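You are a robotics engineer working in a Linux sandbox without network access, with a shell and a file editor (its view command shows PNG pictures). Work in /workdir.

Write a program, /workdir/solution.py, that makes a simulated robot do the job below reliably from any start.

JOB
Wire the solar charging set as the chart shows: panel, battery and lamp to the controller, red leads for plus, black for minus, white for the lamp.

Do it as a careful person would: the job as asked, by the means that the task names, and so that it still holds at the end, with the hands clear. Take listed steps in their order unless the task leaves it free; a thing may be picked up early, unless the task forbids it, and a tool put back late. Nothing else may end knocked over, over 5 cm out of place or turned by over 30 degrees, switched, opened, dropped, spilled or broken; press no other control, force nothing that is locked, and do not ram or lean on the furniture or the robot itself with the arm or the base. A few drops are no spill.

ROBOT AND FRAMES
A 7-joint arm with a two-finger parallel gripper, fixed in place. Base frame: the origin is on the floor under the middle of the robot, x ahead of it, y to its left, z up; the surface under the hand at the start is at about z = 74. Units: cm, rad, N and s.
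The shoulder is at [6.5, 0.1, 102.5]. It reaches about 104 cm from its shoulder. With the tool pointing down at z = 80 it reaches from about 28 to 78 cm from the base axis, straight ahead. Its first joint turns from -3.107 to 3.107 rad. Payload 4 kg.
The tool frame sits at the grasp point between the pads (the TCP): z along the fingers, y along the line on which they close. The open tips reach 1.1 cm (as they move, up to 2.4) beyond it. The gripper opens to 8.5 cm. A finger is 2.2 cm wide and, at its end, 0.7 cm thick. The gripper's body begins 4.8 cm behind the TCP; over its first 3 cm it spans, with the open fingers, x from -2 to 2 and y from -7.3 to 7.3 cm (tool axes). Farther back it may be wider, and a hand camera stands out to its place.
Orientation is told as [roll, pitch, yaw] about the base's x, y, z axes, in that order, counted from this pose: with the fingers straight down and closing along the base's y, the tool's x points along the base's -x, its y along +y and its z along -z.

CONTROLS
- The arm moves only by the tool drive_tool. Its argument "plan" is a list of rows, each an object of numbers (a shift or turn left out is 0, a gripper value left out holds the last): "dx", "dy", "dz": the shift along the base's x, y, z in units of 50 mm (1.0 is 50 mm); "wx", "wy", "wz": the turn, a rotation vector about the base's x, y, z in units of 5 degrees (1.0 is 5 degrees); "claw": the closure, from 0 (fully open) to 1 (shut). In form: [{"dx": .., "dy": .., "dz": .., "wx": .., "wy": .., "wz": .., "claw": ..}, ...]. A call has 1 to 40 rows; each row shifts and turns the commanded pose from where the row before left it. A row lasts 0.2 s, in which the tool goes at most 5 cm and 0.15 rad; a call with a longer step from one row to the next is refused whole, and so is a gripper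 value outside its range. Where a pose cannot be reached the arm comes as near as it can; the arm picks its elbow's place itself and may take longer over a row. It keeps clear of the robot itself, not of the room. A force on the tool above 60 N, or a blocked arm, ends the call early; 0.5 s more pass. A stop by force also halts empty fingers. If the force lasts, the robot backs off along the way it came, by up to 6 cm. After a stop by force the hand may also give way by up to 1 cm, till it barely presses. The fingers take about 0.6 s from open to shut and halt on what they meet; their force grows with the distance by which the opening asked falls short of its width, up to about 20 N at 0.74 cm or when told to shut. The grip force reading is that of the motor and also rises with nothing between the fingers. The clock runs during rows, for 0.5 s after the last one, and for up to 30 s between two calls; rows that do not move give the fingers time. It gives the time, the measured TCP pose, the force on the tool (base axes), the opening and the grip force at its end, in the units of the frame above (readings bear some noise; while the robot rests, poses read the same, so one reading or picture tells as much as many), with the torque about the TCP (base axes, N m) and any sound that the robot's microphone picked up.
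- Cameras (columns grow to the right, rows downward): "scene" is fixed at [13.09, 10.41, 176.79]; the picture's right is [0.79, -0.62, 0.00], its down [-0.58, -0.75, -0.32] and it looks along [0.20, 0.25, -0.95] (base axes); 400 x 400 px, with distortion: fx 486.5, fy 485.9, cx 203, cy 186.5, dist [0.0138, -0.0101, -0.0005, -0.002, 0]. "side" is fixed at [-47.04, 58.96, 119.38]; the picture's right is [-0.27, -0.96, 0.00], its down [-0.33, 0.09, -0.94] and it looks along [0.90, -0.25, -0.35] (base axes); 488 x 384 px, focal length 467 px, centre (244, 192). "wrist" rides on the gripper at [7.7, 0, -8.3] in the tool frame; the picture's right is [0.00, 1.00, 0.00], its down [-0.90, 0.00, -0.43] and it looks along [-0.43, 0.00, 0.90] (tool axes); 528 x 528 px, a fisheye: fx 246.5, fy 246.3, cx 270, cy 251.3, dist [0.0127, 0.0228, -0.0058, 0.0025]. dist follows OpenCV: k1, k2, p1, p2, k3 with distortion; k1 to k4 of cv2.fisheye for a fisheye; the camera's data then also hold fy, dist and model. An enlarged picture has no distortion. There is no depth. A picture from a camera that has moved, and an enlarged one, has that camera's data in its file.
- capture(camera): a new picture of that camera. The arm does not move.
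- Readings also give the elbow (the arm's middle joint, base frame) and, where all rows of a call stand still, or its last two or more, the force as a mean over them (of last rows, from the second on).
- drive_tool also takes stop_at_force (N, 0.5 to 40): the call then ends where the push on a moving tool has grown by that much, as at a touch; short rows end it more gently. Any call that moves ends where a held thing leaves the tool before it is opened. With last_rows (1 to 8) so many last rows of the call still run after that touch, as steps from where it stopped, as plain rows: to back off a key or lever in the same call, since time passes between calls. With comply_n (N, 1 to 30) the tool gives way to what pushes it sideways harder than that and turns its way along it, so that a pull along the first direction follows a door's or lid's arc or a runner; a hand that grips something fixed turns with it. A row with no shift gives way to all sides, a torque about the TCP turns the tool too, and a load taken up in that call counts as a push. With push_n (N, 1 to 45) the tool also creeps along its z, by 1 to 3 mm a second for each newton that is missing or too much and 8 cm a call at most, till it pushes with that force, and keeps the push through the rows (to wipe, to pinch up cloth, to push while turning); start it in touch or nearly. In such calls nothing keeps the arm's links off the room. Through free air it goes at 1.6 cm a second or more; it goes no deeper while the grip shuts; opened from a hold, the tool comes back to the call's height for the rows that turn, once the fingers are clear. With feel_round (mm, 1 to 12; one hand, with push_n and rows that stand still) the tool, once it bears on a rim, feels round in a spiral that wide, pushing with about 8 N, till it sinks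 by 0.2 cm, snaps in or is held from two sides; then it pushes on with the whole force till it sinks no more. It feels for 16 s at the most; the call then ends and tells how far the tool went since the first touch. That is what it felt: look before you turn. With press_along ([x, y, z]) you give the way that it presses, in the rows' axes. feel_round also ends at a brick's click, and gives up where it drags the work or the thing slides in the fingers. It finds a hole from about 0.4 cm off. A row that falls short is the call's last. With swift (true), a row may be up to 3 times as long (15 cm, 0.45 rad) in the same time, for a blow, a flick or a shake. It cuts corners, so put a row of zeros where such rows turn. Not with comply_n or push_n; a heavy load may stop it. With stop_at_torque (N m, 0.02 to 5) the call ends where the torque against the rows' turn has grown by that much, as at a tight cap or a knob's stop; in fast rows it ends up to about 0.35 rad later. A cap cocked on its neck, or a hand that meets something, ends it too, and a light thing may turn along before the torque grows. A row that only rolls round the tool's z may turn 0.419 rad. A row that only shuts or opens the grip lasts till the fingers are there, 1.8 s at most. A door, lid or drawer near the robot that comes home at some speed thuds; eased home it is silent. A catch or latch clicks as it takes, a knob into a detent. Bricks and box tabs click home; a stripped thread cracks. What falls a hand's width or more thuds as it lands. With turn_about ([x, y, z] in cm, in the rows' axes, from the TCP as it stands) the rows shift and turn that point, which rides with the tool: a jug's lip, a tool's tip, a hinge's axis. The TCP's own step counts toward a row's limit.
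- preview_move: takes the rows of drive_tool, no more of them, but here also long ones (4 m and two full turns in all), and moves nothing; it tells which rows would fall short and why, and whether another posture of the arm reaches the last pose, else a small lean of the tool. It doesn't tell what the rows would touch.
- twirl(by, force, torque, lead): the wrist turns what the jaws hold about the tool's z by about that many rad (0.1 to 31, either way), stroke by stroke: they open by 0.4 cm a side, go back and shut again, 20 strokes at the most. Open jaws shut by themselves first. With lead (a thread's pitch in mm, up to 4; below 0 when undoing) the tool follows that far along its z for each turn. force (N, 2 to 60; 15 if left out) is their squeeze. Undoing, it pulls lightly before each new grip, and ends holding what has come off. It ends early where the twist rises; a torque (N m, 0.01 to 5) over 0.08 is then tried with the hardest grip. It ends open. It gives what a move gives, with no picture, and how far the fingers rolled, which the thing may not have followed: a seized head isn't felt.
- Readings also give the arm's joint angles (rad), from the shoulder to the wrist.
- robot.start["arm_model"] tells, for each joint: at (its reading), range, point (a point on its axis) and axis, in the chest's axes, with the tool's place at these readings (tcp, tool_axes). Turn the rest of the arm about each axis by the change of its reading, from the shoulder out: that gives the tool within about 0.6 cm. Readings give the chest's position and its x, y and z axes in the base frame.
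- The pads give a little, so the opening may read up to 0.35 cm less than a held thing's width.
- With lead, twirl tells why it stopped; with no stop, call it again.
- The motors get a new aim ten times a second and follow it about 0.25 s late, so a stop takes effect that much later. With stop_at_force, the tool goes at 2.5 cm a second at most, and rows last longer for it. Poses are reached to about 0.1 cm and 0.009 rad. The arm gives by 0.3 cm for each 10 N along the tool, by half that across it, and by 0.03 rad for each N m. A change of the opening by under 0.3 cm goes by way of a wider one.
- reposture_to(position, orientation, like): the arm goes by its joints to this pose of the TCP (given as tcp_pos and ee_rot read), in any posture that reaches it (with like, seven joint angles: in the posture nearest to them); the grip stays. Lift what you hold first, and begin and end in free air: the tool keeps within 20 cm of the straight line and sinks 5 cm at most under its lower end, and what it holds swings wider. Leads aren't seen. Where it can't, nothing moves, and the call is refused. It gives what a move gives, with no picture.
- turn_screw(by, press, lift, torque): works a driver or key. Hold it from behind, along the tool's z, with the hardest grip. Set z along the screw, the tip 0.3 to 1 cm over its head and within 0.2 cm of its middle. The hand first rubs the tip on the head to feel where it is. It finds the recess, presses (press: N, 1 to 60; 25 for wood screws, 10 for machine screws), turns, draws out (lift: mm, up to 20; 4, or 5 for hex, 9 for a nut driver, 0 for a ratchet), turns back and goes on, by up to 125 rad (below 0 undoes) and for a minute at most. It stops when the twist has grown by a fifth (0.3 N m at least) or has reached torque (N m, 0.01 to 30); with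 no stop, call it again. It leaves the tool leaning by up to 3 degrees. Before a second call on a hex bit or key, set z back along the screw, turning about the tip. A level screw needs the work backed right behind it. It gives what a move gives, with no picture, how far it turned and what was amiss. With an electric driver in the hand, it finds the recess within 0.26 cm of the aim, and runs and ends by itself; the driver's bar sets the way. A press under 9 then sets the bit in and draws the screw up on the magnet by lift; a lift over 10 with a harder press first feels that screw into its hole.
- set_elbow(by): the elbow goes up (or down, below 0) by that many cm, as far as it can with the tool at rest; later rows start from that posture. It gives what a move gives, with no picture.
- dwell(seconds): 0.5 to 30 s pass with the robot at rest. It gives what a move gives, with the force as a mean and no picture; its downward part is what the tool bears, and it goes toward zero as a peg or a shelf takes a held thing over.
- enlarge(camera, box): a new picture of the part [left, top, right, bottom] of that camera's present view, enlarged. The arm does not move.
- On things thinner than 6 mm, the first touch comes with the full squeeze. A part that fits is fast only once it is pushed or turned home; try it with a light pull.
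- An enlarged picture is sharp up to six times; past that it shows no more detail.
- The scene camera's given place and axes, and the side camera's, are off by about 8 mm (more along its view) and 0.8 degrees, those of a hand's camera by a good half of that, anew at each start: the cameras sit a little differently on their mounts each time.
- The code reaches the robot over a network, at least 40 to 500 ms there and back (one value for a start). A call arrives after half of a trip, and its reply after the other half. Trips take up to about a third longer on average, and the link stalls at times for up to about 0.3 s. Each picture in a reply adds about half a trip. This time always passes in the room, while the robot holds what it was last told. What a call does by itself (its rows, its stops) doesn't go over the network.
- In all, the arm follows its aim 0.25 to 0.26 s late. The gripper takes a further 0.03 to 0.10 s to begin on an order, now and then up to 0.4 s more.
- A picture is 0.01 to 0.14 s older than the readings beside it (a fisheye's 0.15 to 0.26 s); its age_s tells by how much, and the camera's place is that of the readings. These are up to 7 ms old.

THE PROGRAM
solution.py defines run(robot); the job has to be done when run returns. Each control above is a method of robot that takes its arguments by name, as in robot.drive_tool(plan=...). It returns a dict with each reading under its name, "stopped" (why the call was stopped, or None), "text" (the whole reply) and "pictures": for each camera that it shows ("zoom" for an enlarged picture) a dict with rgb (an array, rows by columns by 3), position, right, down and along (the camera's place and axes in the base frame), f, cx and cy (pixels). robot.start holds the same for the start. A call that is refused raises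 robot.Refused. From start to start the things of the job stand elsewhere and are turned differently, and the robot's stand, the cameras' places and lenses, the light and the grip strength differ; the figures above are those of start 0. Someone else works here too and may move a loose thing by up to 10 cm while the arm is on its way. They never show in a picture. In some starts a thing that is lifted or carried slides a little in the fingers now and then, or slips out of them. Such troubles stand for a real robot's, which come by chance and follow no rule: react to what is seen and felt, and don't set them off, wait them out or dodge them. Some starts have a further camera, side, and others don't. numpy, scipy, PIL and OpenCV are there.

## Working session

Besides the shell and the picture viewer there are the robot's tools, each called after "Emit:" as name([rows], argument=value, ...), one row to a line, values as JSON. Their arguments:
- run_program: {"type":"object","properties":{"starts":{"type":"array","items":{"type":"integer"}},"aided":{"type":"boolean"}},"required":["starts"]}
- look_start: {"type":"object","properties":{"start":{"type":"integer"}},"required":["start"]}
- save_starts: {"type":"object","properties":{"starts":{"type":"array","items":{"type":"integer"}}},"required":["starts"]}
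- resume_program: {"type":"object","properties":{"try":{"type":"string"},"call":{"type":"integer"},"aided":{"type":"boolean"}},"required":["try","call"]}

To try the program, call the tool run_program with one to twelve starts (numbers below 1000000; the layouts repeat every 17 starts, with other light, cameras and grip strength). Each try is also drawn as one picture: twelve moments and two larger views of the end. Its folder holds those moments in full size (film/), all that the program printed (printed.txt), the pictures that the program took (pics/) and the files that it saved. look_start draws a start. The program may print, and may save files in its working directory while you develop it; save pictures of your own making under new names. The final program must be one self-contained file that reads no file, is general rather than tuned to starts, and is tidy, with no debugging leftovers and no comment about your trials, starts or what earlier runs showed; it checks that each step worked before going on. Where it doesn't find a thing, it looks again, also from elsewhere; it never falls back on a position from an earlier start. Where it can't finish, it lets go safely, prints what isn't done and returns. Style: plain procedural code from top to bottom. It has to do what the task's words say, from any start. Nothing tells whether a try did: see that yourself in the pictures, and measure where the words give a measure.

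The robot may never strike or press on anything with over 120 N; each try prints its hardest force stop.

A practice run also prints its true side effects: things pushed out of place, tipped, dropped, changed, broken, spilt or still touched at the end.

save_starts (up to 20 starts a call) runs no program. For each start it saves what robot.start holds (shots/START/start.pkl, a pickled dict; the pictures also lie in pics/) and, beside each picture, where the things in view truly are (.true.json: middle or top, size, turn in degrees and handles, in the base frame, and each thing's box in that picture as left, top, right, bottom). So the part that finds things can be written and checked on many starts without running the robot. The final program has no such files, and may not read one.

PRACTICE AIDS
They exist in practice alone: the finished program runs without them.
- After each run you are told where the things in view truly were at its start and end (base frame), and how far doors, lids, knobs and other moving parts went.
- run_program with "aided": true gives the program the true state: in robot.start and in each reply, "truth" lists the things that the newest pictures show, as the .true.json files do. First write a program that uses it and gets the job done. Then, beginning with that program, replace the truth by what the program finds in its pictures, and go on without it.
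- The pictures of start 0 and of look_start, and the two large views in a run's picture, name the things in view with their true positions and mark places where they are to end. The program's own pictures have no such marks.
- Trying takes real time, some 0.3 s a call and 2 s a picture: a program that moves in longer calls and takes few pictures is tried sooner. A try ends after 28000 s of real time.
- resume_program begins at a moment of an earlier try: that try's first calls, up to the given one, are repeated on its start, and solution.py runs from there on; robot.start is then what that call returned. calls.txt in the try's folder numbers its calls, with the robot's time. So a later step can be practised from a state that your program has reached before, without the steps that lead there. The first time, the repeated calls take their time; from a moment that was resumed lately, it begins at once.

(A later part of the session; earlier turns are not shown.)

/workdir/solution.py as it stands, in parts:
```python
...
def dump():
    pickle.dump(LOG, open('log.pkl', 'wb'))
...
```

```bash
cd /workdir; mkdir -p src; cat > src/a_base.py <<'EOF'
"""Wires the solar charging set: panel, battery and lamp to the controller.

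All work is done in the set's own frame (cm): x to the right along the row of
sockets, y into the modules' front faces, z up from the table.
"""
from types import SimpleNamespace

import cv2
import numpy as np
from scipy import ndimage
from scipy.optimize import least_squares
from scipy.spatial.transform import Rotation

TABLE_Z = 74.0          # base frame; refined from the sockets
SOCKET_Z = 4.2          # sockets above the table
DISC_R = 0.95           # coloured disc round a socket
TOOL_DOWN = np.diag([-1.0, 1.0, -1.0])
X, Y, Z = np.eye(3)


# ---------------------------------------------------------------- geometry

def heading(angle):
    """Level unit vector, turned by angle to the left from y."""
    return np.array([-np.sin(angle), np.cos(angle), 0.0])


def angle_of(vector):
    return np.arctan2(-vector[0], vector[1])


def wrap(angle):
    return (angle + np.pi) % (2 * np.pi) - np.pi


def hand_axes(yaw, lean):
    """Tool axes with the fingers leaning toward heading(yaw) and the camera behind them."""
    return Rotation.from_euler("xyz", [0, -lean, yaw + np.pi / 2]).as_matrix() @ TOOL_DOWN


def project(cam, points):
    """Pixels at which a camera sees points."""
    c = (np.asarray(points, float) - cam.pos) @ cam.axes
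    if cam.model == "fisheye":
        r = np.hypot(c[..., 0], c[..., 1]) + 1e-9
        t = np.arctan2(r, c[..., 2])
        scale = t * (1 + sum(k * t ** (2 * i + 2) for i, k in enumerate(cam.dist))) / r
    else:
        scale = 1 / np.maximum(c[..., 2], 1e-6)
    return c[..., :2] * scale[..., None] * cam.f + cam.centre


def sight_lines(cam, pixels):
    """Unit directions in which a camera sees pixels."""
    pixels = np.asarray(pixels, float).reshape(-1, 1, 2)
    matrix = np.array([[cam.f[0], 0, cam.centre[0]], [0, cam.f[1], cam.centre[1]], [0, 0, 1]])
    undo = cv2.fisheye.undistortPoints if cam.model == "fisheye" else cv2.undistortPoints
    flat = undo(pixels, matrix, cam.dist).reshape(-1, 2)
    lines = np.c_[flat, np.ones(len(flat))] @ cam.axes.T
    return lines / np.linalg.norm(lines, axis=1, keepdims=True)


def on_level(cam, pixels, z):
    """Points at height z that a camera sees at pixels."""
    lines = sight_lines(cam, pixels)
    return cam.pos + lines * (z - cam.pos[2]) / np.minimum(lines[:, 2:], -1e-3)


def sample(cam, points, image=None):
    """The picture's values at a grid of points; nan outside of it."""
    pixels = project(cam, points).astype(np.float32)
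    return cv2.remap(cam.rgb if image is None else image, pixels[..., 0], pixels[..., 1],
                     cv2.INTER_LINEAR, borderMode=cv2.BORDER_CONSTANT, borderValue=(np.nan,) * 3)


def camera(st, picture, error=np.zeros(6)):
    """A picture with its camera's place in the working frame, corrected for a mounting error."""
    axes = np.array([picture["right"], picture["down"], picture["along"]], float).T
    pos = np.asarray(picture["position"], float) + axes @ error[:3]
    axes = axes @ Rotation.from_rotvec(error[3:]).as_matrix()
    return SimpleNamespace(
        rgb=np.asarray(picture["rgb"], np.float32), model=picture.get("model"),
        pos=(pos - st.origin) @ st.frame, axes=st.frame.T @ axes,
        f=np.array([picture["f"], picture.get("fy", picture["f"])], float),
        centre=np.array([picture["cx"], picture["cy"]], float),
        dist=np.asarray(picture.get("dist", np.zeros(4)), float))


def set_frame(st, origin, yaw):
    """Moves the working frame to a place and turn given in the present one."""
    st.origin = st.origin + st.frame @ origin
    st.frame = st.frame @ Rotation.from_rotvec(yaw * Z).as_matrix()


# --------------------------------------------------------------------- arm

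def base_pose(reply):
    return (np.array(reply["tcp_pos"], float),
            Rotation.from_euler("xyz", reply["ee_rot"]).as_matrix() @ TOOL_DOWN)


def tool_pose(st):
    """Measured place and axes of the tool."""
    pos, axes = base_pose(st.reply)
    return (pos - st.origin) @ st.frame, st.frame.T @ axes


def aimed_pose(st):
    """Commanded place and axes of the tool."""
    return (st.aim[0] - st.origin) @ st.frame, st.frame.T @ st.aim[1]


def tool_force(st):
    return np.array(st.reply.get("mean force", st.reply["contact_force"]), float) @ st.frame


def drive(st, poses, step=3.0, rest=2, **options):
    """Leads the tool through poses (place, axes) in straight lines; False if it was stopped."""
    rows, aims = [], []
    pos, axes = st.aim
    for goal, goal_axes in poses:
        goal, goal_axes = st.origin + st.frame @ goal, st.frame @ goal_axes
        turn = Rotation.from_matrix(goal_axes @ axes.T).as_rotvec()
        count = int(np.ceil(max(np.linalg.norm(goal - pos) / step, np.linalg.norm(turn) / 0.11, 1e-6)))
        values = np.r_[(goal - pos) / 5, np.degrees(turn) / 5] / count
        for i in range(1, count + 1):
            rows.append(dict(zip(("dx", "dy", "dz", "wx", "wy", "wz"), map(float, values))))
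            aims.append((pos + (goal - pos) * i / count,
                         Rotation.from_rotvec(turn * i / count).as_matrix() @ axes))
        pos, axes = goal, goal_axes
    rows += [{"dx": 0.0}] * rest
    aims += [(pos, axes)] * rest
    for first in range(0, len(rows), 40):
        st.reply = st.robot.drive_tool(plan=rows[first:first + 40], **options)
        dbg_move(st, aims[first:first + 40][-1], options)  #DBG
        if st.reply["stopped"]:
            st.aim = base_pose(st.reply)
            return False
        st.aim = aims[first:first + 40][-1]
    return True


def shift(st, by, **options):
    pos, axes = aimed_pose(st)
    return drive(st, [(pos + by, axes)], **options)


def set_opening(st, width):
    """Opens or shuts the fingers to a width in cm; 0 grips."""
    claw = float(np.clip(1 - width / 8.5, 0, 1))
    st.reply = st.robot.drive_tool(plan=[{"claw": claw}, {"claw": claw}])
    dbg_move(st, st.aim, {"claw": claw})  #DBG


def turn_wrist_over(st, pos, axes):
    """Goes to a pose with joint 6 bent backward, which leaves joint 7 room to turn both ways."""
    pos, axes = st.origin + st.frame @ pos, st.frame @ axes
    angles = Rotation.from_matrix(axes @ TOOL_DOWN).as_euler("xyz")
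    like = [float(np.arctan2(pos[1], pos[0] - 6.5)) + 0.3, 0.3, 0.3, 1.6, 2.7, -1.2, 0.0]
    try:
        st.reply = st.robot.reposture_to(position=pos.tolist(), orientation=angles.tolist(), like=like)
    except st.robot.Refused:
        return False
    st.aim = base_pose(st.reply)
    dbg_move(st, st.aim, {"reposture": like})  #DBG
    return st.reply["joint angles"][5] < 0 < st.reply["joint angles"][4]


def wrist_picture(st):
    return st.robot.capture(camera="wrist")["pictures"]["wrist"]


def viewpoint(st, target, distance, yaw, lean, below=0.0):
    """Tool pose from which the hand camera sees target on its axis, or so many rad below it."""
    axes = hand_axes(yaw, lean)
    along = axes @ st.mount_axes @ [0, -np.sin(below), np.cos(below)]
    return target - distance * along - axes @ st.mount_pos, axes
EOF
cat > src/b_set.py <<'EOF'


# --------------------------------------------------------- finding the set

def blue_patches(cam):
    """Strongly blue patches within reach as (area, middle, pixels), the largest first."""
    red, green, blue = cv2.GaussianBlur(cam.rgb, (0, 0), 0.7).transpose(2, 0, 1)
    mask = (blue > 2.1 * red + 4) & (blue > 1.4 * green) & (blue > 45)
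    count, labels = cv2.connectedComponents(mask.astype(np.uint8))
    patches = []
    for label in 1 + np.flatnonzero(np.bincount(labels.ravel(), minlength=count)[1:] > 40):
        pixels = np.argwhere(labels == label)[:, ::-1]
        middle = np.median(on_level(cam, pixels, 5.0), axis=0)
        area = len(pixels) * (np.linalg.norm(middle - cam.pos) / cam.f[0]) ** 2
        if area > 8 and 30 < np.linalg.norm(middle[:2]) < 90:
            patches.append((area, middle, pixels))
    return sorted(patches, key=lambda patch: -patch[0])


def foot_line(cam, pixels):
    """Middle and facing of the longest edge on which a patch stands on the table, or None."""
    ground = on_level(cam, pixels, 0.0)[:, :2]
    hull = cv2.approxPolyDP(cv2.convexHull(ground.astype(np.float32)), 0.5, True)[:, 0]
    edges = []
    for a, b in zip(hull, np.roll(hull, -1, axis=0)):
        length = np.linalg.norm(b - a)
        inward = np.array([a[1] - b[1], b[0] - a[0]]) / max(length, 1e-6)
        inward *= np.sign(inward @ (ground.mean(axis=0) - a))
        if 12 < length < 30 and inward @ (a - cam.pos[:2]) > 5:
            edges.append((length, np.r_[(a + b) / 2, 0], angle_of(inward)))
    return max(edges, key=lambda edge: edge[0])[1:] if edges else None


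def face_points(xs, zs, y=0.0):
    return np.stack(np.broadcast_arrays(xs[None, :], y, zs[:, None]), axis=-1)


def ring_mean(image, inner, outer, cell):
    reach = int(outer / cell) + 1
    radius = np.hypot(*np.mgrid[-reach:reach + 1, -reach:reach + 1]) * cell
    ring = ((radius >= inner) & (radius <= outer)).astype(np.float32)
    return cv2.filter2D(image, -1, ring / ring.sum())


def find_discs(cam):
    """Sockets on the plane of the front faces as (place, colour), from left to right."""
    cell = 0.1
    xs, zs = np.arange(-50, 50, cell), np.arange(SOCKET_Z - 3, SOCKET_Z + 3, cell)
    face = np.nan_to_num(sample(cam, face_points(xs, zs))) + 3
    hole, disc, label = (ring_mean(face, *radii, cell) for radii in ((0, 0.2), (0.45, 0.8), (1.1, 1.3)))
    shade = disc / label
    grey = face.mean(axis=2)
    even = np.sqrt(np.maximum(ring_mean(grey ** 2, 1.1, 1.3, cell) / label.mean(axis=2) ** 2 - 1, 0))
    plain = (label.max(axis=2) < 1.5 * label.min(axis=2)) & (label.mean(axis=2) > 40) & (even < 0.25)
    filled = 1 - shade[..., 1] - even
    scores = {
        "red": np.where(shade[..., 0] > 2 * shade[..., 1], filled, 0),
        "black": np.where(shade[..., 0] < 1.4 * shade[..., 1], filled, 0),
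        "white": np.where(shade.min(axis=2) > 1.03, 1.25 - hole[..., 1] / disc[..., 1] - even, 0)}
    found = []
    for colour, score in scores.items():
        score = score * plain
        peaks = (score > 0.45) & (score == ndimage.maximum_filter(score, 25))
        found += [(np.array([xs[j], 0, zs[i]]), colour) for i, j in np.argwhere(peaks)
                  if abs(zs[i] - SOCKET_Z) < 1.7]
    return sorted(found, key=lambda item: item[0][0])


def disc_centre(cam, place, colour):
    """The exact middle of a socket near a place on its face, or None if it is not seen whole."""
    angles = np.linspace(0, 2 * np.pi, 32, endpoint=False)
    spokes = np.stack([np.cos(angles), 0 * angles, np.sin(angles)], axis=1)
    radii = np.arange(0.02, 0.7, 0.02) if colour == "white" else np.arange(0.55, 1.32, 0.02)
    for _ in range(4):
        green = sample(cam, place + spokes[:, None] * radii[:, None])[..., 1]
        low, high = np.median(green[:, :5]), np.median(green[:, -5:])
        if not (np.isfinite(green).all() and high > 1.5 * low):
            return None
        reach = radii[0] + 0.02 * np.clip((high - green) / (high - low), -0.2, 1.2).sum(axis=1)
        offset = 2 * reach @ spokes / len(spokes)
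        place = place + offset
    residue = reach - reach.mean() - spokes @ offset
    round_enough = residue.std() < 0.07 and (colour == "white" or abs(reach.mean() - DISC_R) < 0.15)
    return place if round_enough else None


def find_row(st):
    """Puts the working frame at the controller's front; returns the sockets roughly, or None."""
    st.origin, st.frame = TABLE_Z * Z, np.eye(3)
    cams = [camera(st, picture) for picture in st.robot.start["pictures"].values()]
    guesses = [patch[1] for patch in sorted(sum(map(blue_patches, cams), []), key=lambda p: -p[0])[:4]]
    here = tool_pose(st)[0]
    guesses += [60 * heading(angle_of(here) + turn) for turn in (0, -0.6, 0.6)]
    turned = False
    for _ in range(12):
        if not guesses:
            break
        guess = guesses.pop(0)
        bearing = angle_of(guess)
        pose = (np.clip(np.linalg.norm(guess[:2]) - 22, 36, 48) * heading(bearing) + 36 * Z,
                hand_axes(bearing, 0.2))
        if turned:
            drive(st, [pose], stop_at_force=20)
        else:
            shift(st, max(36 - here[2], 0) * Z)
            turned = turn_wrist_over(st, *pose)
            if not turned:
                continue
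            shift(st, 0 * Z)
        picture = wrist_picture(st)
        cam = camera(st, picture)
        for _, middle, pixels in blue_patches(cam)[:3]:
            foot = foot_line(cam, pixels)
            if foot is not None:
                set_frame(st, *foot)
                row = full_row(st)
                if row:
                    return row
                st.origin, st.frame = TABLE_Z * Z, np.eye(3)
                drive(st, [(tool_pose(st)[0] * [1, 1, 0] + 36 * Z, tool_pose(st)[1])])
            elif np.linalg.norm(middle - guess) > 8:
                guesses.insert(0, middle)
    return None


def full_row(st):
    """Looks along the front faces till the chart's ten sockets are seen; None if they are not."""
    for x, distance, yaw in ((0, 32, 0), (4, 27, 0), (-3, 29, 0.2), (6, 36, -0.2)):
        drive(st, [viewpoint(st, np.array([x, 0, SOCKET_Z]), distance, yaw, 0.3)])
        row = find_discs(camera(st, wrist_picture(st)))
        colours = [colour for _, colour in row]
        dbg("row", [(np.round(p, 1).tolist(), c) for p, c in row])  #DBG
        if (len(row) == 10 and colours[6] == colours[9] == "white"
                and all({colours[i], colours[i + 1]} == {"red", "black"} for i in (0, 2, 4, 7))):
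            return row
        if len(row) < 3:
            break
    return None


def survey(st, row):
    """Measures the sockets and the hand camera's mounting error from several views."""
    places, colours = np.array([place for place, _ in row]), [colour for _, colour in row]
    left, right = places[0, 0], places[-1, 0]
    views = [(0.5, 22, 0.0, 0.38), (0.15, 22, 0.4, 0.35), (0.2, 25, -0.5, -0.05),
             (0.75, 25, 0.5, -0.05), (0.85, 22, -0.35, 0.35),
             (0.05, 21, 0.0, 0.3), (0.5, 26, 0.0, 0.1), (0.95, 21, 0.0, 0.3)]
    pictures, seen = [], []
    for part, distance, yaw, lean in views:
        target = np.array([left + part * (right - left), 0, SOCKET_Z])
        drive(st, [viewpoint(st, target, distance, yaw, lean)], rest=3)
        pictures.append(wrist_picture(st))
        cam = camera(st, pictures[-1], st.cam_error)
        for near, colour in find_discs(cam):
            index = np.argmin(np.linalg.norm(places - near, axis=1))
            centre = disc_centre(cam, near, colour)
            line = near - cam.pos
            if (centre is not None and colour == colours[index] and abs(near[0] - places[index, 0]) < 2.5
                    and line[1] > 0.38 * np.linalg.norm(line)):
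                seen.append((len(pictures) - 1, index, project(cam, centre)))
        if len(pictures) >= 5 and np.bincount([s[1] for s in seen], minlength=10).min() >= 2:
            break
    else:
        return False

    def misfit(values):
        cams = [camera(st, picture, values[:6]) for picture in pictures]
        points = values[6:].reshape(-1, 3)
        pixels = np.concatenate([project(cams[view], points[i]) - pixel for view, i, pixel in seen])
        return np.r_[pixels, values[:3] / 5, values[3:6] * 10]

    fit = least_squares(misfit, np.r_[np.zeros(6), places.ravel()], loss="soft_l1", f_scale=0.2, x_scale="jac")
    places = fit.x[6:].reshape(-1, 3)
    slope, depth = np.polyfit(places[:, 0], places[:, 1], 1)
    dbg("survey", len(seen), "rms", np.sqrt(np.mean(fit.fun[:-6] ** 2)), "err", np.round(fit.x[:6], 4), slope, depth)  #DBG
    in_base = st.origin + places @ st.frame.T
    set_frame(st, np.array([0, depth, np.median(places[:, 2]) - SOCKET_Z]), np.arctan(slope))
    st.cam_error = fit.x[:6]
    st.sockets = [SimpleNamespace(pos=(place - st.origin) @ st.frame, colour=colour, filled=False)
                  for place, colour in zip(in_base, colours)]
    dbg("origin", np.round(st.origin, 2), np.degrees(angle_of(st.frame[:, 1])), "\n", np.round([s.pos for s in st.sockets], 2).T)  #DBG
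    return np.median(np.abs(fit.fun[:-6])) < 0.5
EOF
cat > src/dbg.py <<'EOF'


import pickle as _pk, time as _time  #DBG
_LOG = []  #DBG
def dbg(*a): print(*a)  #DBG
def dbg_keep(kind, **kw): _LOG.append(dict(kind=kind, **kw))  #DBG
def dbg_dump(): _pk.dump(_LOG, open("log.pkl", "wb"))  #DBG
def dbg_move(st, aim, options):  #DBG
    r = st.reply; p, R = base_pose(r)  #DBG
    q, Q = tool_pose(st)  #DBG
    extra = [l for l in r["text"].split("\n") if any(w in l for w in ("sound", "heard", "click", "thud", "went since"))]  #DBG
    print("  t=%.0f" % r["time_s"], np.round(q, 2), "yaw %.0f" % np.degrees(angle_of(-Q[:, 0])), "err", np.round((p - aim[0]) @ st.frame, 2), "F", np.round(tool_force(st), 1), r["opening"], options, (r["stopped"] or "")[:90], extra, np.round(r["joint angles"], 1).tolist())  #DBG
EOF
cat > src/z_survey.py <<'EOF'


def begin(robot):
    pos, axes = base_pose(robot.start)
    st = SimpleNamespace(robot=robot, reply=robot.start, aim=(pos, axes), origin=pos, frame=axes, cam_error=np.zeros(6))
    cam = camera(st, robot.start["pictures"]["wrist"])
    st.mount_pos, st.mount_axes = cam.pos, cam.axes
    return st


def run(robot):
    st = begin(robot)
    dbg("mount", st.mount_pos, st.mount_axes)
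    row = find_row(st)
    if not row: print("no row"); return
    print(survey(st, row))
    state = {k: v for k, v in vars(st).items() if k != "robot"}
    dbg_keep("state", state=state, start_truth=robot.start.get("truth"))
    for x, lean in ((0, 0.0), (-14, 0.0), (14, 0.0)):
        drive(st, [viewpoint(st, np.array([x, -17, 0]), 32, 0, lean, 0.43)], rest=3)
        r = robot.capture(camera="wrist"); dbg_keep("wide", pic=r["pictures"]["wrist"], truth=r.get("truth"), reply=st.reply)
        r = robot.enlarge(camera="wrist", box=[135, 20, 405, 290]); dbg_keep("zoom", pic=r["pictures"]["zoom"], truth=r.get("truth"))
    dbg_dump()
EOF
cat src/a_base.py src/b_set.py src/dbg.py src/z_survey.py > solution.py
cat > dev/t_blue.py <<'EOF'
import sys, pickle; sys.path.insert(0,'.')
from solution import *
for s in range(17):
    d=pickle.load(open(f'shots/{s}/start.pkl','rb'))
    st=SimpleNamespace(origin=74*Z, frame=np.eye(3))
    print(s, [(c, [(round(a), np.round(m[:2]).tolist()) for a,m,_ in blue_patches(camera(st,p))[:3]]) for c,p in d['pictures'].items()])
EOF
python3 dev/t_blue.py
```

```text
0 [('scene', [(53, [39.0, 49.0])]), ('wrist', [(52, [42.0, 50.0]), (8, [-13.0, 68.0])]), ('side', [(59, [41.0, 52.0])])]
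1 [('scene', [(45, [51.0, 52.0])]), ('wrist', [(33, [56.0, 48.0]), (12, [24.0, 84.0])]), ('side', [(74, [52.0, 55.0])])]
2 [('scene', [(72, [47.0, 52.0])]), ('wrist', [(52, [48.0, 52.0]), (9, [-6.0, 69.0])]), ('side', [(37, [46.0, 49.0])])]
3 [('scene', [(48, [51.0, 38.0]), (10, [26.0, 72.0])]), ('wrist', [(40, [56.0, 40.0])]), ('side', [(70, [52.0, 41.0])])]
4 [('scene', [(46, [50.0, 52.0])]), ('wrist', [(71, [52.0, 56.0])]), ('side', [(40, [52.0, 55.0])])]
5 [('scene', [(43, [50.0, 50.0])]), ('wrist', [(42, [49.0, 56.0])]), ('side', [(66, [57.0, 54.0])])]
6 [('scene', [(69, [64.0, -7.0])]), ('wrist', [(46, [58.0, -8.0]), (9, [62.0, 47.0])]), ('side', [(39, [58.0, -10.0])])]
7 [('scene', [(56, [59.0, 48.0])]), ('wrist', [(64, [58.0, 49.0]), (21, [24.0, 84.0]), (13, [51.0, 64.0])]), ('side', [(31, [69.0, 43.0])])]
8 [('scene', [(46, [59.0, 1.0]), (11, [65.0, 47.0])]), ('wrist', [(21, [59.0, 10.0])]), ('side', [(52, [60.0, -1.0])])]
9 [('scene', [(38, [43.0, 51.0])]), ('wrist', [(53, [47.0, 52.0]), (12, [18.0, 85.0])]), ('side', [(66, [48.0, 55.0])])]
10 [('scene', [(75, [47.0, 50.0]), (22, [40.0, 68.0]), (21, [42.0, 66.0])]), ('wrist', [(60, [47.0, 51.0])]), ('side', [(52, [51.0, 51.0]), (16, [12.0, 89.0]), (16, [-11.0, 73.0])])]
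11 [('scene', [(48, [36.0, 53.0])]), ('wrist', [(63, [36.0, 53.0])]), ('side', [(63, [38.0, 56.0])])]
12 [('scene', [(54, [46.0, 49.0])]), ('wrist', [(63, [48.0, 49.0])]), ('side', [(45, [52.0, 50.0])])]
13 [('scene', [(67, [52.0, 53.0])]), ('wrist', [(61, [52.0, 55.0]), (13, [-2.0, 73.0])]), ('side', [(46, [50.0, 53.0]), (15, [-2.0, 76.0])])]
14 [('scene', [(45, [52.0, 50.0])]), ('wrist', [(67, [56.0, 51.0])]), ('side', [(55, [57.0, 51.0])])]
15 [('scene', [(42, [43.0, 45.0]), (13, [34.0, 59.0]), (11, [36.0, 57.0])]), ('wrist', [(56, [43.0, 45.0])]), ('side', [(51, [46.0, 47.0])])]
16 [('scene', [(51, [51.0, 56.0])]), ('wrist', [(39, [54.0, 51.0]), (13, [-2.0, 72.0]), (10, [44.0, 71.0])]), ('side', [(56, [59.0, 54.0]), (12, [-8.0, 75.0])])]
```

Emit:
run_program(starts=[0,1,2,3,4,5,6,7,8], aided=true)

```text
start 0: the program ran to its end; ended at 128 s after 34 calls; force stops 0; side effects: none; picture: runs/007_start0/film.png
truly, at the start (base frame, cm): red patch lead middle [11.8, 46.9, 74.3]; red lead plug middle [17.9, 55.7, 74.6], turned -53.0 degrees; red lead plug middle [21.9, 50.3, 74.6], turned -53.0 degrees; black patch lead middle [25.7, 33.3, 74.3]; black lead plug middle [32.2, 41.8, 74.6], turned -56.0 degrees; black lead plug middle [36.0, 36.2, 74.6], turned -56.0 degrees; white patch lead middle [28.9, 28.8, 74.3]; white lead plug middle [34.6, 39.2, 74.6], turned -45.0 degrees; white lead plug middle [39.3, 34.4, 74.6], turned -45.0 degrees; black patch lead middle [39.5, 19.4, 74.4]; black lead plug middle [42.0, 29.7, 74.6], turned -31.0 degrees; black lead plug middle [47.7, 26.3, 74.6], turned -35.0 degrees; red patch lead middle [46.3, 16.9, 74.3]; red lead plug middle [53.8, 24.6, 74.6], turned -62.0 degrees; red lead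 plug middle [56.8, 18.5, 74.6], turned -63.0 degrees; red lamp block middle [-2.5, 54.2, 76.3], turned -45.0 degrees
truly, at the end (base frame, cm): red patch lead middle [11.8, 46.9, 74.3]; red lead plug middle [17.9, 55.7, 74.6], turned -53.0 degrees; red lead plug middle [21.9, 50.3, 74.6], turned -53.0 degrees; black patch lead middle [25.7, 33.3, 74.3]; black lead plug middle [32.2, 41.8, 74.6], turned -56.0 degrees; black lead plug middle [36.0, 36.2, 74.6], turned -56.0 degrees; white patch lead middle [28.9, 28.8, 74.3]; white lead plug middle [34.6, 39.2, 74.6], turned -45.0 degrees; white lead plug middle [39.3, 34.4, 74.6], turned -45.0 degrees; black patch lead middle [39.5, 19.4, 74.4]; black lead plug middle [42.0, 29.7, 74.6], turned -31.0 degrees; black lead plug middle [47.7, 26.3, 74.6], turned -35.0 degrees; red patch lead middle [46.3, 16.9, 74.3]; red lead plug middle [53.8, 24.6, 74.6], turned -62.0 degrees; red lead plug middle [56.8, 18.5, 74.6], turned -63.0 degrees; red lamp block middle [-2.5, 54.2, 76.3], turned -45.0 degrees
1] F [-0.1  0.4 -0.7] 8.54 {}  [] [1.6, 0.5, 0.8, 1.8, 2.7, -0.8, 0.2]
row []
  t=25 [34.38 42.69 36.09] yaw -45 err [0.08 0.05 0.09] F [-0.3  0.   0.3] 8.54 {}  [] [1.7, 0.3, 0.9, 1.4, 2.9, -1.2, 0.0]
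  t=32 [25.34 31.63 36.01] yaw -39 err [-0.06  0.06  0.01] F [-0.  -0.2 -0.1] 8.54 {'stop_at_force': 20}  [] [2.8, 0.2, 1.9, 1.7, 3.0, -1.3, 0.1]
  t=34 [  1.06 -23.2   32.66] yaw 4 err [  1.1  -11.37  10.51] F [ 0.4 -0.9  0. ] 8.54 {}  [] [2.2, 0.2, 1.4, 1.8, 2.9, -1.1, 0.1]
row []
  t=37 [22.12 27.33 43.59] yaw -37 err [-5.61 -7.15  7.59] F [-1.1  0.7 -0.2] 8.54 {}  [] [2.9, 0.3, 2.3, 1.6, 2.9, -1.6, 0.3]
  t=39 [22.03 26.16 43.59] yaw -36 err [-5.64 -7.2   7.59] F [ 0.  -0.2 -0. ] 8.54 {'stop_at_force': 20}  [] [2.9, 0.3, 2.3, 1.6, 2.9, -1.6, 0.3]
  t=41 [  1.48 -23.78  32.93] yaw 5 err [  1.52 -11.96  10.78] F [-0.6  0.4  0.5] 8.54 {}  [] [2.3, 0.2, 1.5, 1.8, 2.9, -1.2, 0.1]
row []
  t=44 [21.92 26.83 43.5 ] yaw -37 err [-5.27 -7.22  7.5 ] F [ 0.5  0.2 -0.5] 8.54 {}  [] [2.9, 0.3, 2.3, 1.6, 2.9, -1.6, 0.3]
  t=45 [21.95 26.82 43.5 ] yaw -37 err [ 30.65 -19.43   7.5 ] F [ 0.1 -0.6  0.7] 8.54 {'stop_at_force': 20}  [] [2.9, 0.3, 2.3, 1.6, 2.9, -1.6, 0.3]
  t=50 [35.27 -3.98 29.39] yaw -48 err [35.3   7.85  7.24] F [ 0.1  0.5 -0.2] 8.54 {}  [] [0.9, 0.8, 1.1, 1.0, 2.3, -1.4, -0.0]
row []
  t=52 [65.73 22.85 30.62] yaw -103 err [ 0.73 -1.13 -5.38] F [-1.1  1.7  1.8] 8.54 {} stopped in row 4: the arm was blocked (hand on something outside); the commanded pose is n [] [0.7, 0.9, 1.1, 0.7, 2.3, -1.7, -0.3]
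  t=81 [ 0.52 38.16 35.6 ] yaw -0 err [-0.14  0.17 -0.4 ] F [ 0.1  0.4 -0. ] 8.54 {'stop_at_force': 20}  [] [2.8, 0.8, 2.1, 1.7, 2.3, -1.7, 0.8]
  t=86 [ -0.11 -11.7   21.75] yaw 1 err [-0.08  0.12 -0.4 ] F [ 0.5  0.7 -0.4] 8.54 {}  [] [1.7, 1.0, 1.6, 1.6, 2.0, -1.4, 0.7]
row []
  t=89 [39.8  43.09 35.7 ] yaw -43 err [-0.05  0.17 -0.3 ] F [-0.4 -0.   0.7] 8.54 {}  [] [1.6, 0.8, 1.7, 1.3, 2.2, -1.7, 0.6]
  t=98 [22.03 31.15 35.81] yaw -34 err [ 0.03  0.16 -0.19] F [-0.2  0.   0. ] 8.54 {'stop_at_force': 20}  [] [2.3, 0.7, 2.1, 1.8, 2.4, -1.7, 0.8]
  t=102 [ -0.08 -11.65  21.87] yaw 1 err [-0.05  0.18 -0.28] F [-0.   0.7 -0.1] 8.54 {}  [] [1.8, 0.9, 1.6, 1.7, 2.0, -1.4, 0.7]
row []
  t=105 [35.47 43.71 35.75] yaw -43 err [-0.11  0.08 -0.25] F [-0.6  0.3  0.6] 8.54 {}  [] [1.8, 0.8, 1.7, 1.3, 2.2, -1.7, 0.5]
  t=128 [-19.38  32.21  35.72] yaw 32 err [ 1.53  0.48 -0.28] F [ 0.  -1.  -0.4] 8.54 {'stop_at_force': 20}  [] [3.1, 1.0, 2.3, 1.6, 2.1, -2.0, 1.0]
no row

start 1: the program ran to its end; ended at 230 s after 66 calls; force stops 0; side effects: none; picture: runs/007_start1/film.png
truly, at the start (base frame, cm): red patch lead middle [19.4, 51.9, 74.3]; red lead plug middle [24.0, 61.5, 74.6], turned -44.0 degrees; red lead plug middle [28.9, 56.8, 74.6], turned -44.0 degrees; black patch lead middle [36.3, 39.2, 74.3]; black lead plug middle [36.4, 49.9, 74.6], turned -19.0 degrees; black lead plug middle [42.8, 47.7, 74.6], turned -19.0 degrees; white patch lead middle [42.5, 30.5, 74.3]; white lead plug middle [45.1, 42.1, 74.6], turned -29.0 degrees; white lead plug middle [51.0, 38.8, 74.6], turned -29.0 degrees; black patch lead middle [48.6, 22.4, 74.3]; black lead plug middle [53.3, 32.0, 74.6], turned -45.0 degrees; black lead plug middle [58.1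, 27.3, 74.6], turned -45.0 degrees; red patch lead middle [53.2, 12.0, 74.3]; red lead plug middle [59.1, 20.8, 74.6], turned -52.0 degrees; red lead plug middle [63.3, 15.4, 74.6], turned -52.0 degrees; red lamp block middle [8.1, 57.7, 76.3], turned -45.0 degrees
truly, at the end (base frame, cm): red patch lead middle [19.4, 51.9, 74.3]; red lead plug middle [24.0, 61.5, 74.6], turned -44.0 degrees; red lead plug middle [28.9, 56.8, 74.6], turned -44.0 degrees; black patch lead middle [36.3, 39.2, 74.3]; black lead plug middle [36.4, 49.9, 74.6], turned -19.0 degrees; black lead plug middle [42.8, 47.7, 74.6], turned -19.0 degrees; white patch lead middle [42.5, 30.5, 74.3]; white lead plug middle [45.1, 42.1, 74.6], turned -29.0 degrees; white lead plug middle [51.0, 38.8, 74.6], turned -29.0 degrees; black patch lead middle [48.6, 22.4, 74.3]; black lead plug middle [53.3, 32.0, 74.6], turned -45.0 degrees; black lead plug middle [58.1, 27.3, 74.6], turned -45.0 degrees; red patch lead middle [53.2, 12.0, 74.3]; red lead plug middle [59.1, 20.8, 74.6], turned -52.0 degrees; red lead plug middle [63.3, 15.4, 74.6], turned -52.0 degrees; wiring chart middle [63.3, 64.6, 87.3], turned -46.0 degrees
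0.24 35.88] yaw -45 err [-0.13 -0.4  -0.12] F [-0.4  0.   0.6] 8.54 {}  [] [1.5, 0.9, 1.6, 1.0, 2.0, -1.7, 0.4]
  t=177 [-0.58 37.52 35.85] yaw 0 err [-0.19 -0.48 -0.15] F [-0.1 -0.  -0.2] 8.54 {'stop_at_force': 20}  [] [2.8, 0.8, 2.1, 1.7, 2.3, -1.7, 0.8]
  t=183 [  0.26 -12.34  21.91] yaw 0 err [ 0.3  -0.44 -0.22] F [ 0.4  0.8 -0.1] 8.54 {}  [] [1.4, 1.0, 1.5, 1.3, 1.9, -1.4, 0.7]
row []
  t=185 [51.1  44.89 35.94] yaw -44 err [-0.3  -0.43 -0.06] F [-0.1  0.1  0.5] 8.54 {}  [] [1.3, 0.9, 1.5, 1.0, 2.0, -1.7, 0.5]
  t=188 [  0.08 -12.35  22.03] yaw 0 err [ 0.12 -0.45 -0.1 ] F [-0.3  0.  -0.7] 8.54 {}  [] [1.7, 0.9, 1.6, 1.7, 2.0, -1.3, 0.8]
row [([-20.7, 0.0, 4.1], 'red'), ([-17.2, 0.0, 3.9], 'black'), ([-9.0, 0.0, 3.8], 'red'), ([-5.4, 0.0, 3.6], 'black'), ([-1.2, 0.0, 3.6], 'red'), ([2.4, 0.0, 3.5], 'black'), ([6.7, 0.0, 3.3], 'white'), ([15.4, 0.0, 3.1], 'red'), ([19.1, 0.0, 3.0], 'black'), ([29.1, 0.0, 2.8], 'white')]
  t=190 [ 4.46 -6.42 14.16] yaw 0 err [ 0.29 -0.46 -0.17] F [ 0.1  0.4 -0.1] 8.54 {}  [] [1.5, 1.0, 1.4, 1.7, 1.8, -1.2, 1.0]
  t=193 [-10.73  -5.55  14.36] yaw 23 err [ 0.33 -0.34 -0.15] F [-0.4  0.2  0. ] 8.54 {}  [] [1.6, 1.0, 1.4, 1.5, 1.8, -1.2, 1.1]
  t=197 [-11.67  -2.34  18.46] yaw -29 err [ 0.22 -0.3  -0.2 ] F [-0.1  0.1  0.1] 8.54 {}  [] [1.3, 1.2, 1.4, 0.7, 1.9, -1.8, -0.3]
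  t=201 [17.84 -2.51 18.42] yaw 29 err [ 0.1  -0.44 -0.24] F [ 0.2 -0.1 -0.1] 8.54 {}  [] [0.9, 1.2, 1.3, 0.6, 2.1, -1.8, 1.1]
  t=204 [19.89 -5.71 14.32] yaw -20 err [ 0.22 -0.41 -0.19] F [ 0.  -0.2 -0.1] 8.54 {}  [] [1.2, 1.1, 1.4, 1.5, 1.8, -1.2, 0.8]
survey 23 rms 0.023194706287183887 err [ 0.1279 -0.1347 -0.1059 -0.0072  0.0047 -0.0065] -0.016676521356438875 -0.21142306446280323
origin [50.13 49.2  73.73] -45.224330853350736 
 [[-2.120e+01 -1.758e+01 -9.240e+00 -5.660e+00 -1.480e+00  2.110e+00
   6.280e+00  1.464e+01  1.823e+01  2.757e+01]
 [ 0.000e+00 -2.000e-02  1.000e-02  1.000e-02  1.000e-02  1.000e-02
  -2.000e-02  1.000e-02  1.000e-02 -1.000e-02]
 [ 4.170e+00  4.200e+00  4.180e+00  4.180e+00  4.190e+00  4.200e+00
   4.210e+00  4.220e+00  4.210e+00  4.220e+00]]
True
  t=222 [  0.23 -10.19  23.53] yaw -0 err [ 0.26 -0.4  -0.22] F [-0.4 -0.2  0.4] 8.54 {}  [] [1.4, 1.0, 1.5, 1.2, 2.1, -1.7, 0.6]
  t=225 [-13.77 -10.18  23.77] yaw 0 err [ 0.26 -0.4   0.02] F [-0.2 -0.4 -0.2] 8.54 {}  [] [1.6, 1.0, 1.5, 1.1, 2.1, -1.7, 0.3]
  t=229 [ 14.12 -10.12  23.5 ] yaw 0 err [ 0.14 -0.34 -0.25] F [ 0.2 -0.3 -0.2] 8.54 {}  [] [1.1, 1.0, 1.4, 1.2, 2.1, -1.7, 0.8]

start 2: the program ran to its end; ended at 136 s after 34 calls; force stops 0; side effects: none; picture: runs/007_start2/film.png
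truly, at the start (base frame, cm): red patch lead middle [19.4, 50.8, 74.3]; red lead plug middle [23.1, 60.9, 74.6], turned -39.0 degrees; red lead plug middle [28.4, 56.6, 74.6], turned -39.0 degrees; black patch lead middle [24.4, 40.6, 74.3]; black lead plug middle [31.9, 48.3, 74.6], turned -63.0 degrees; black lead plug middle [35.0, 42.2, 74.6], turned -63.0 degrees; white patch lead middle [39.3, 28.3, 74.3]; white lead plug middle [40.9, 40.0, 74.6], turned -24.0 degrees; white lead plug middle [47.1, 37.2, 74.6], turned -24.0 degrees; black patch lead middle [43.4, 19.8, 74.3]; black lead plug middle [48.7, 29.1, 74.6], turned -48.0 degrees; black lead plug middle [53.2, 24.0, 74.6], turned -49.0 degrees; red patch lead middle [42.1, 8.8, 74.3]; red lead plug middle [44.6, 19.3, 74.6], turned -32.0 degrees; red lead plug middle [50.3, 15.6, 74.6], turned -32.0 degrees; red lamp block middle [4.5, 54.2, 76.3], turned -45.0 degrees
truly, at the end (base frame, cm): red patch lead middle [19.4, 50.8, 74.3]; red lead plug middle [23.1, 60.9, 74.6], turned -39.0 degrees; red lead plug middle [28.4, 56.6, 74.6], turned -39.0 degrees; black patch lead middle [24.4, 40.6, 74.3]; black lead plug middle [31.9, 48.3, 74.6], turned -63.0 degrees; black lead plug middle [35.0, 42.2, 74.6], turned -63.0 degrees; white patch lead middle [39.3, 28.3, 74.3]; white lead plug middle [40.9, 40.0, 74.6], turned -24.0 degrees; white lead plug middle [47.1, 37.2, 74.6], turned -24.0 degrees; black patch lead middle [43.4, 19.8, 74.3]; black lead plug middle [48.7, 29.1, 74.6], turned -48.0 degrees; black lead plug middle [53.2, 24.0, 74.6], turned -49.0 degrees; red patch lead middle [42.1, 8.8, 74.3]; red lead plug middle [44.6, 19.3, 74.6], turned -32.0 degrees; red lead plug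 middle [50.3, 15.6, 74.6], turned -32.0 degrees
 1.5, 3.0, -1.3, 0.0]
  t=16 [  0.14 -11.81  22.18] yaw 0 err [0.04 0.05 0.04] F [-0.2  0.6 -0.5] 8.56 {}  [] [1.3, 0.5, 0.6, 1.6, 2.8, -0.8, 0.2]
row []
  t=19 [41.02 43.64 35.92] yaw -46 err [-0.06  0.16 -0.08] F [-0.2 -0.2  0.7] 8.56 {}  [] [1.4, 0.4, 0.7, 1.3, 2.9, -1.2, 0.1]
  t=24 [32.68 35.25 35.94] yaw -43 err [ 0.08  0.02 -0.06] F [-0.4 -0.3 -0. ] 8.56 {'stop_at_force': 20}  [] [1.5, 0.2, 0.7, 1.6, 3.0, -1.2, 0.0]
  t=27 [  0.08 -11.74  21.96] yaw 0 err [-0.03  0.12 -0.18] F [-0.2  0.7 -0.5] 8.56 {}  [] [1.3, 0.5, 0.6, 1.6, 2.8, -0.8, 0.2]
row []
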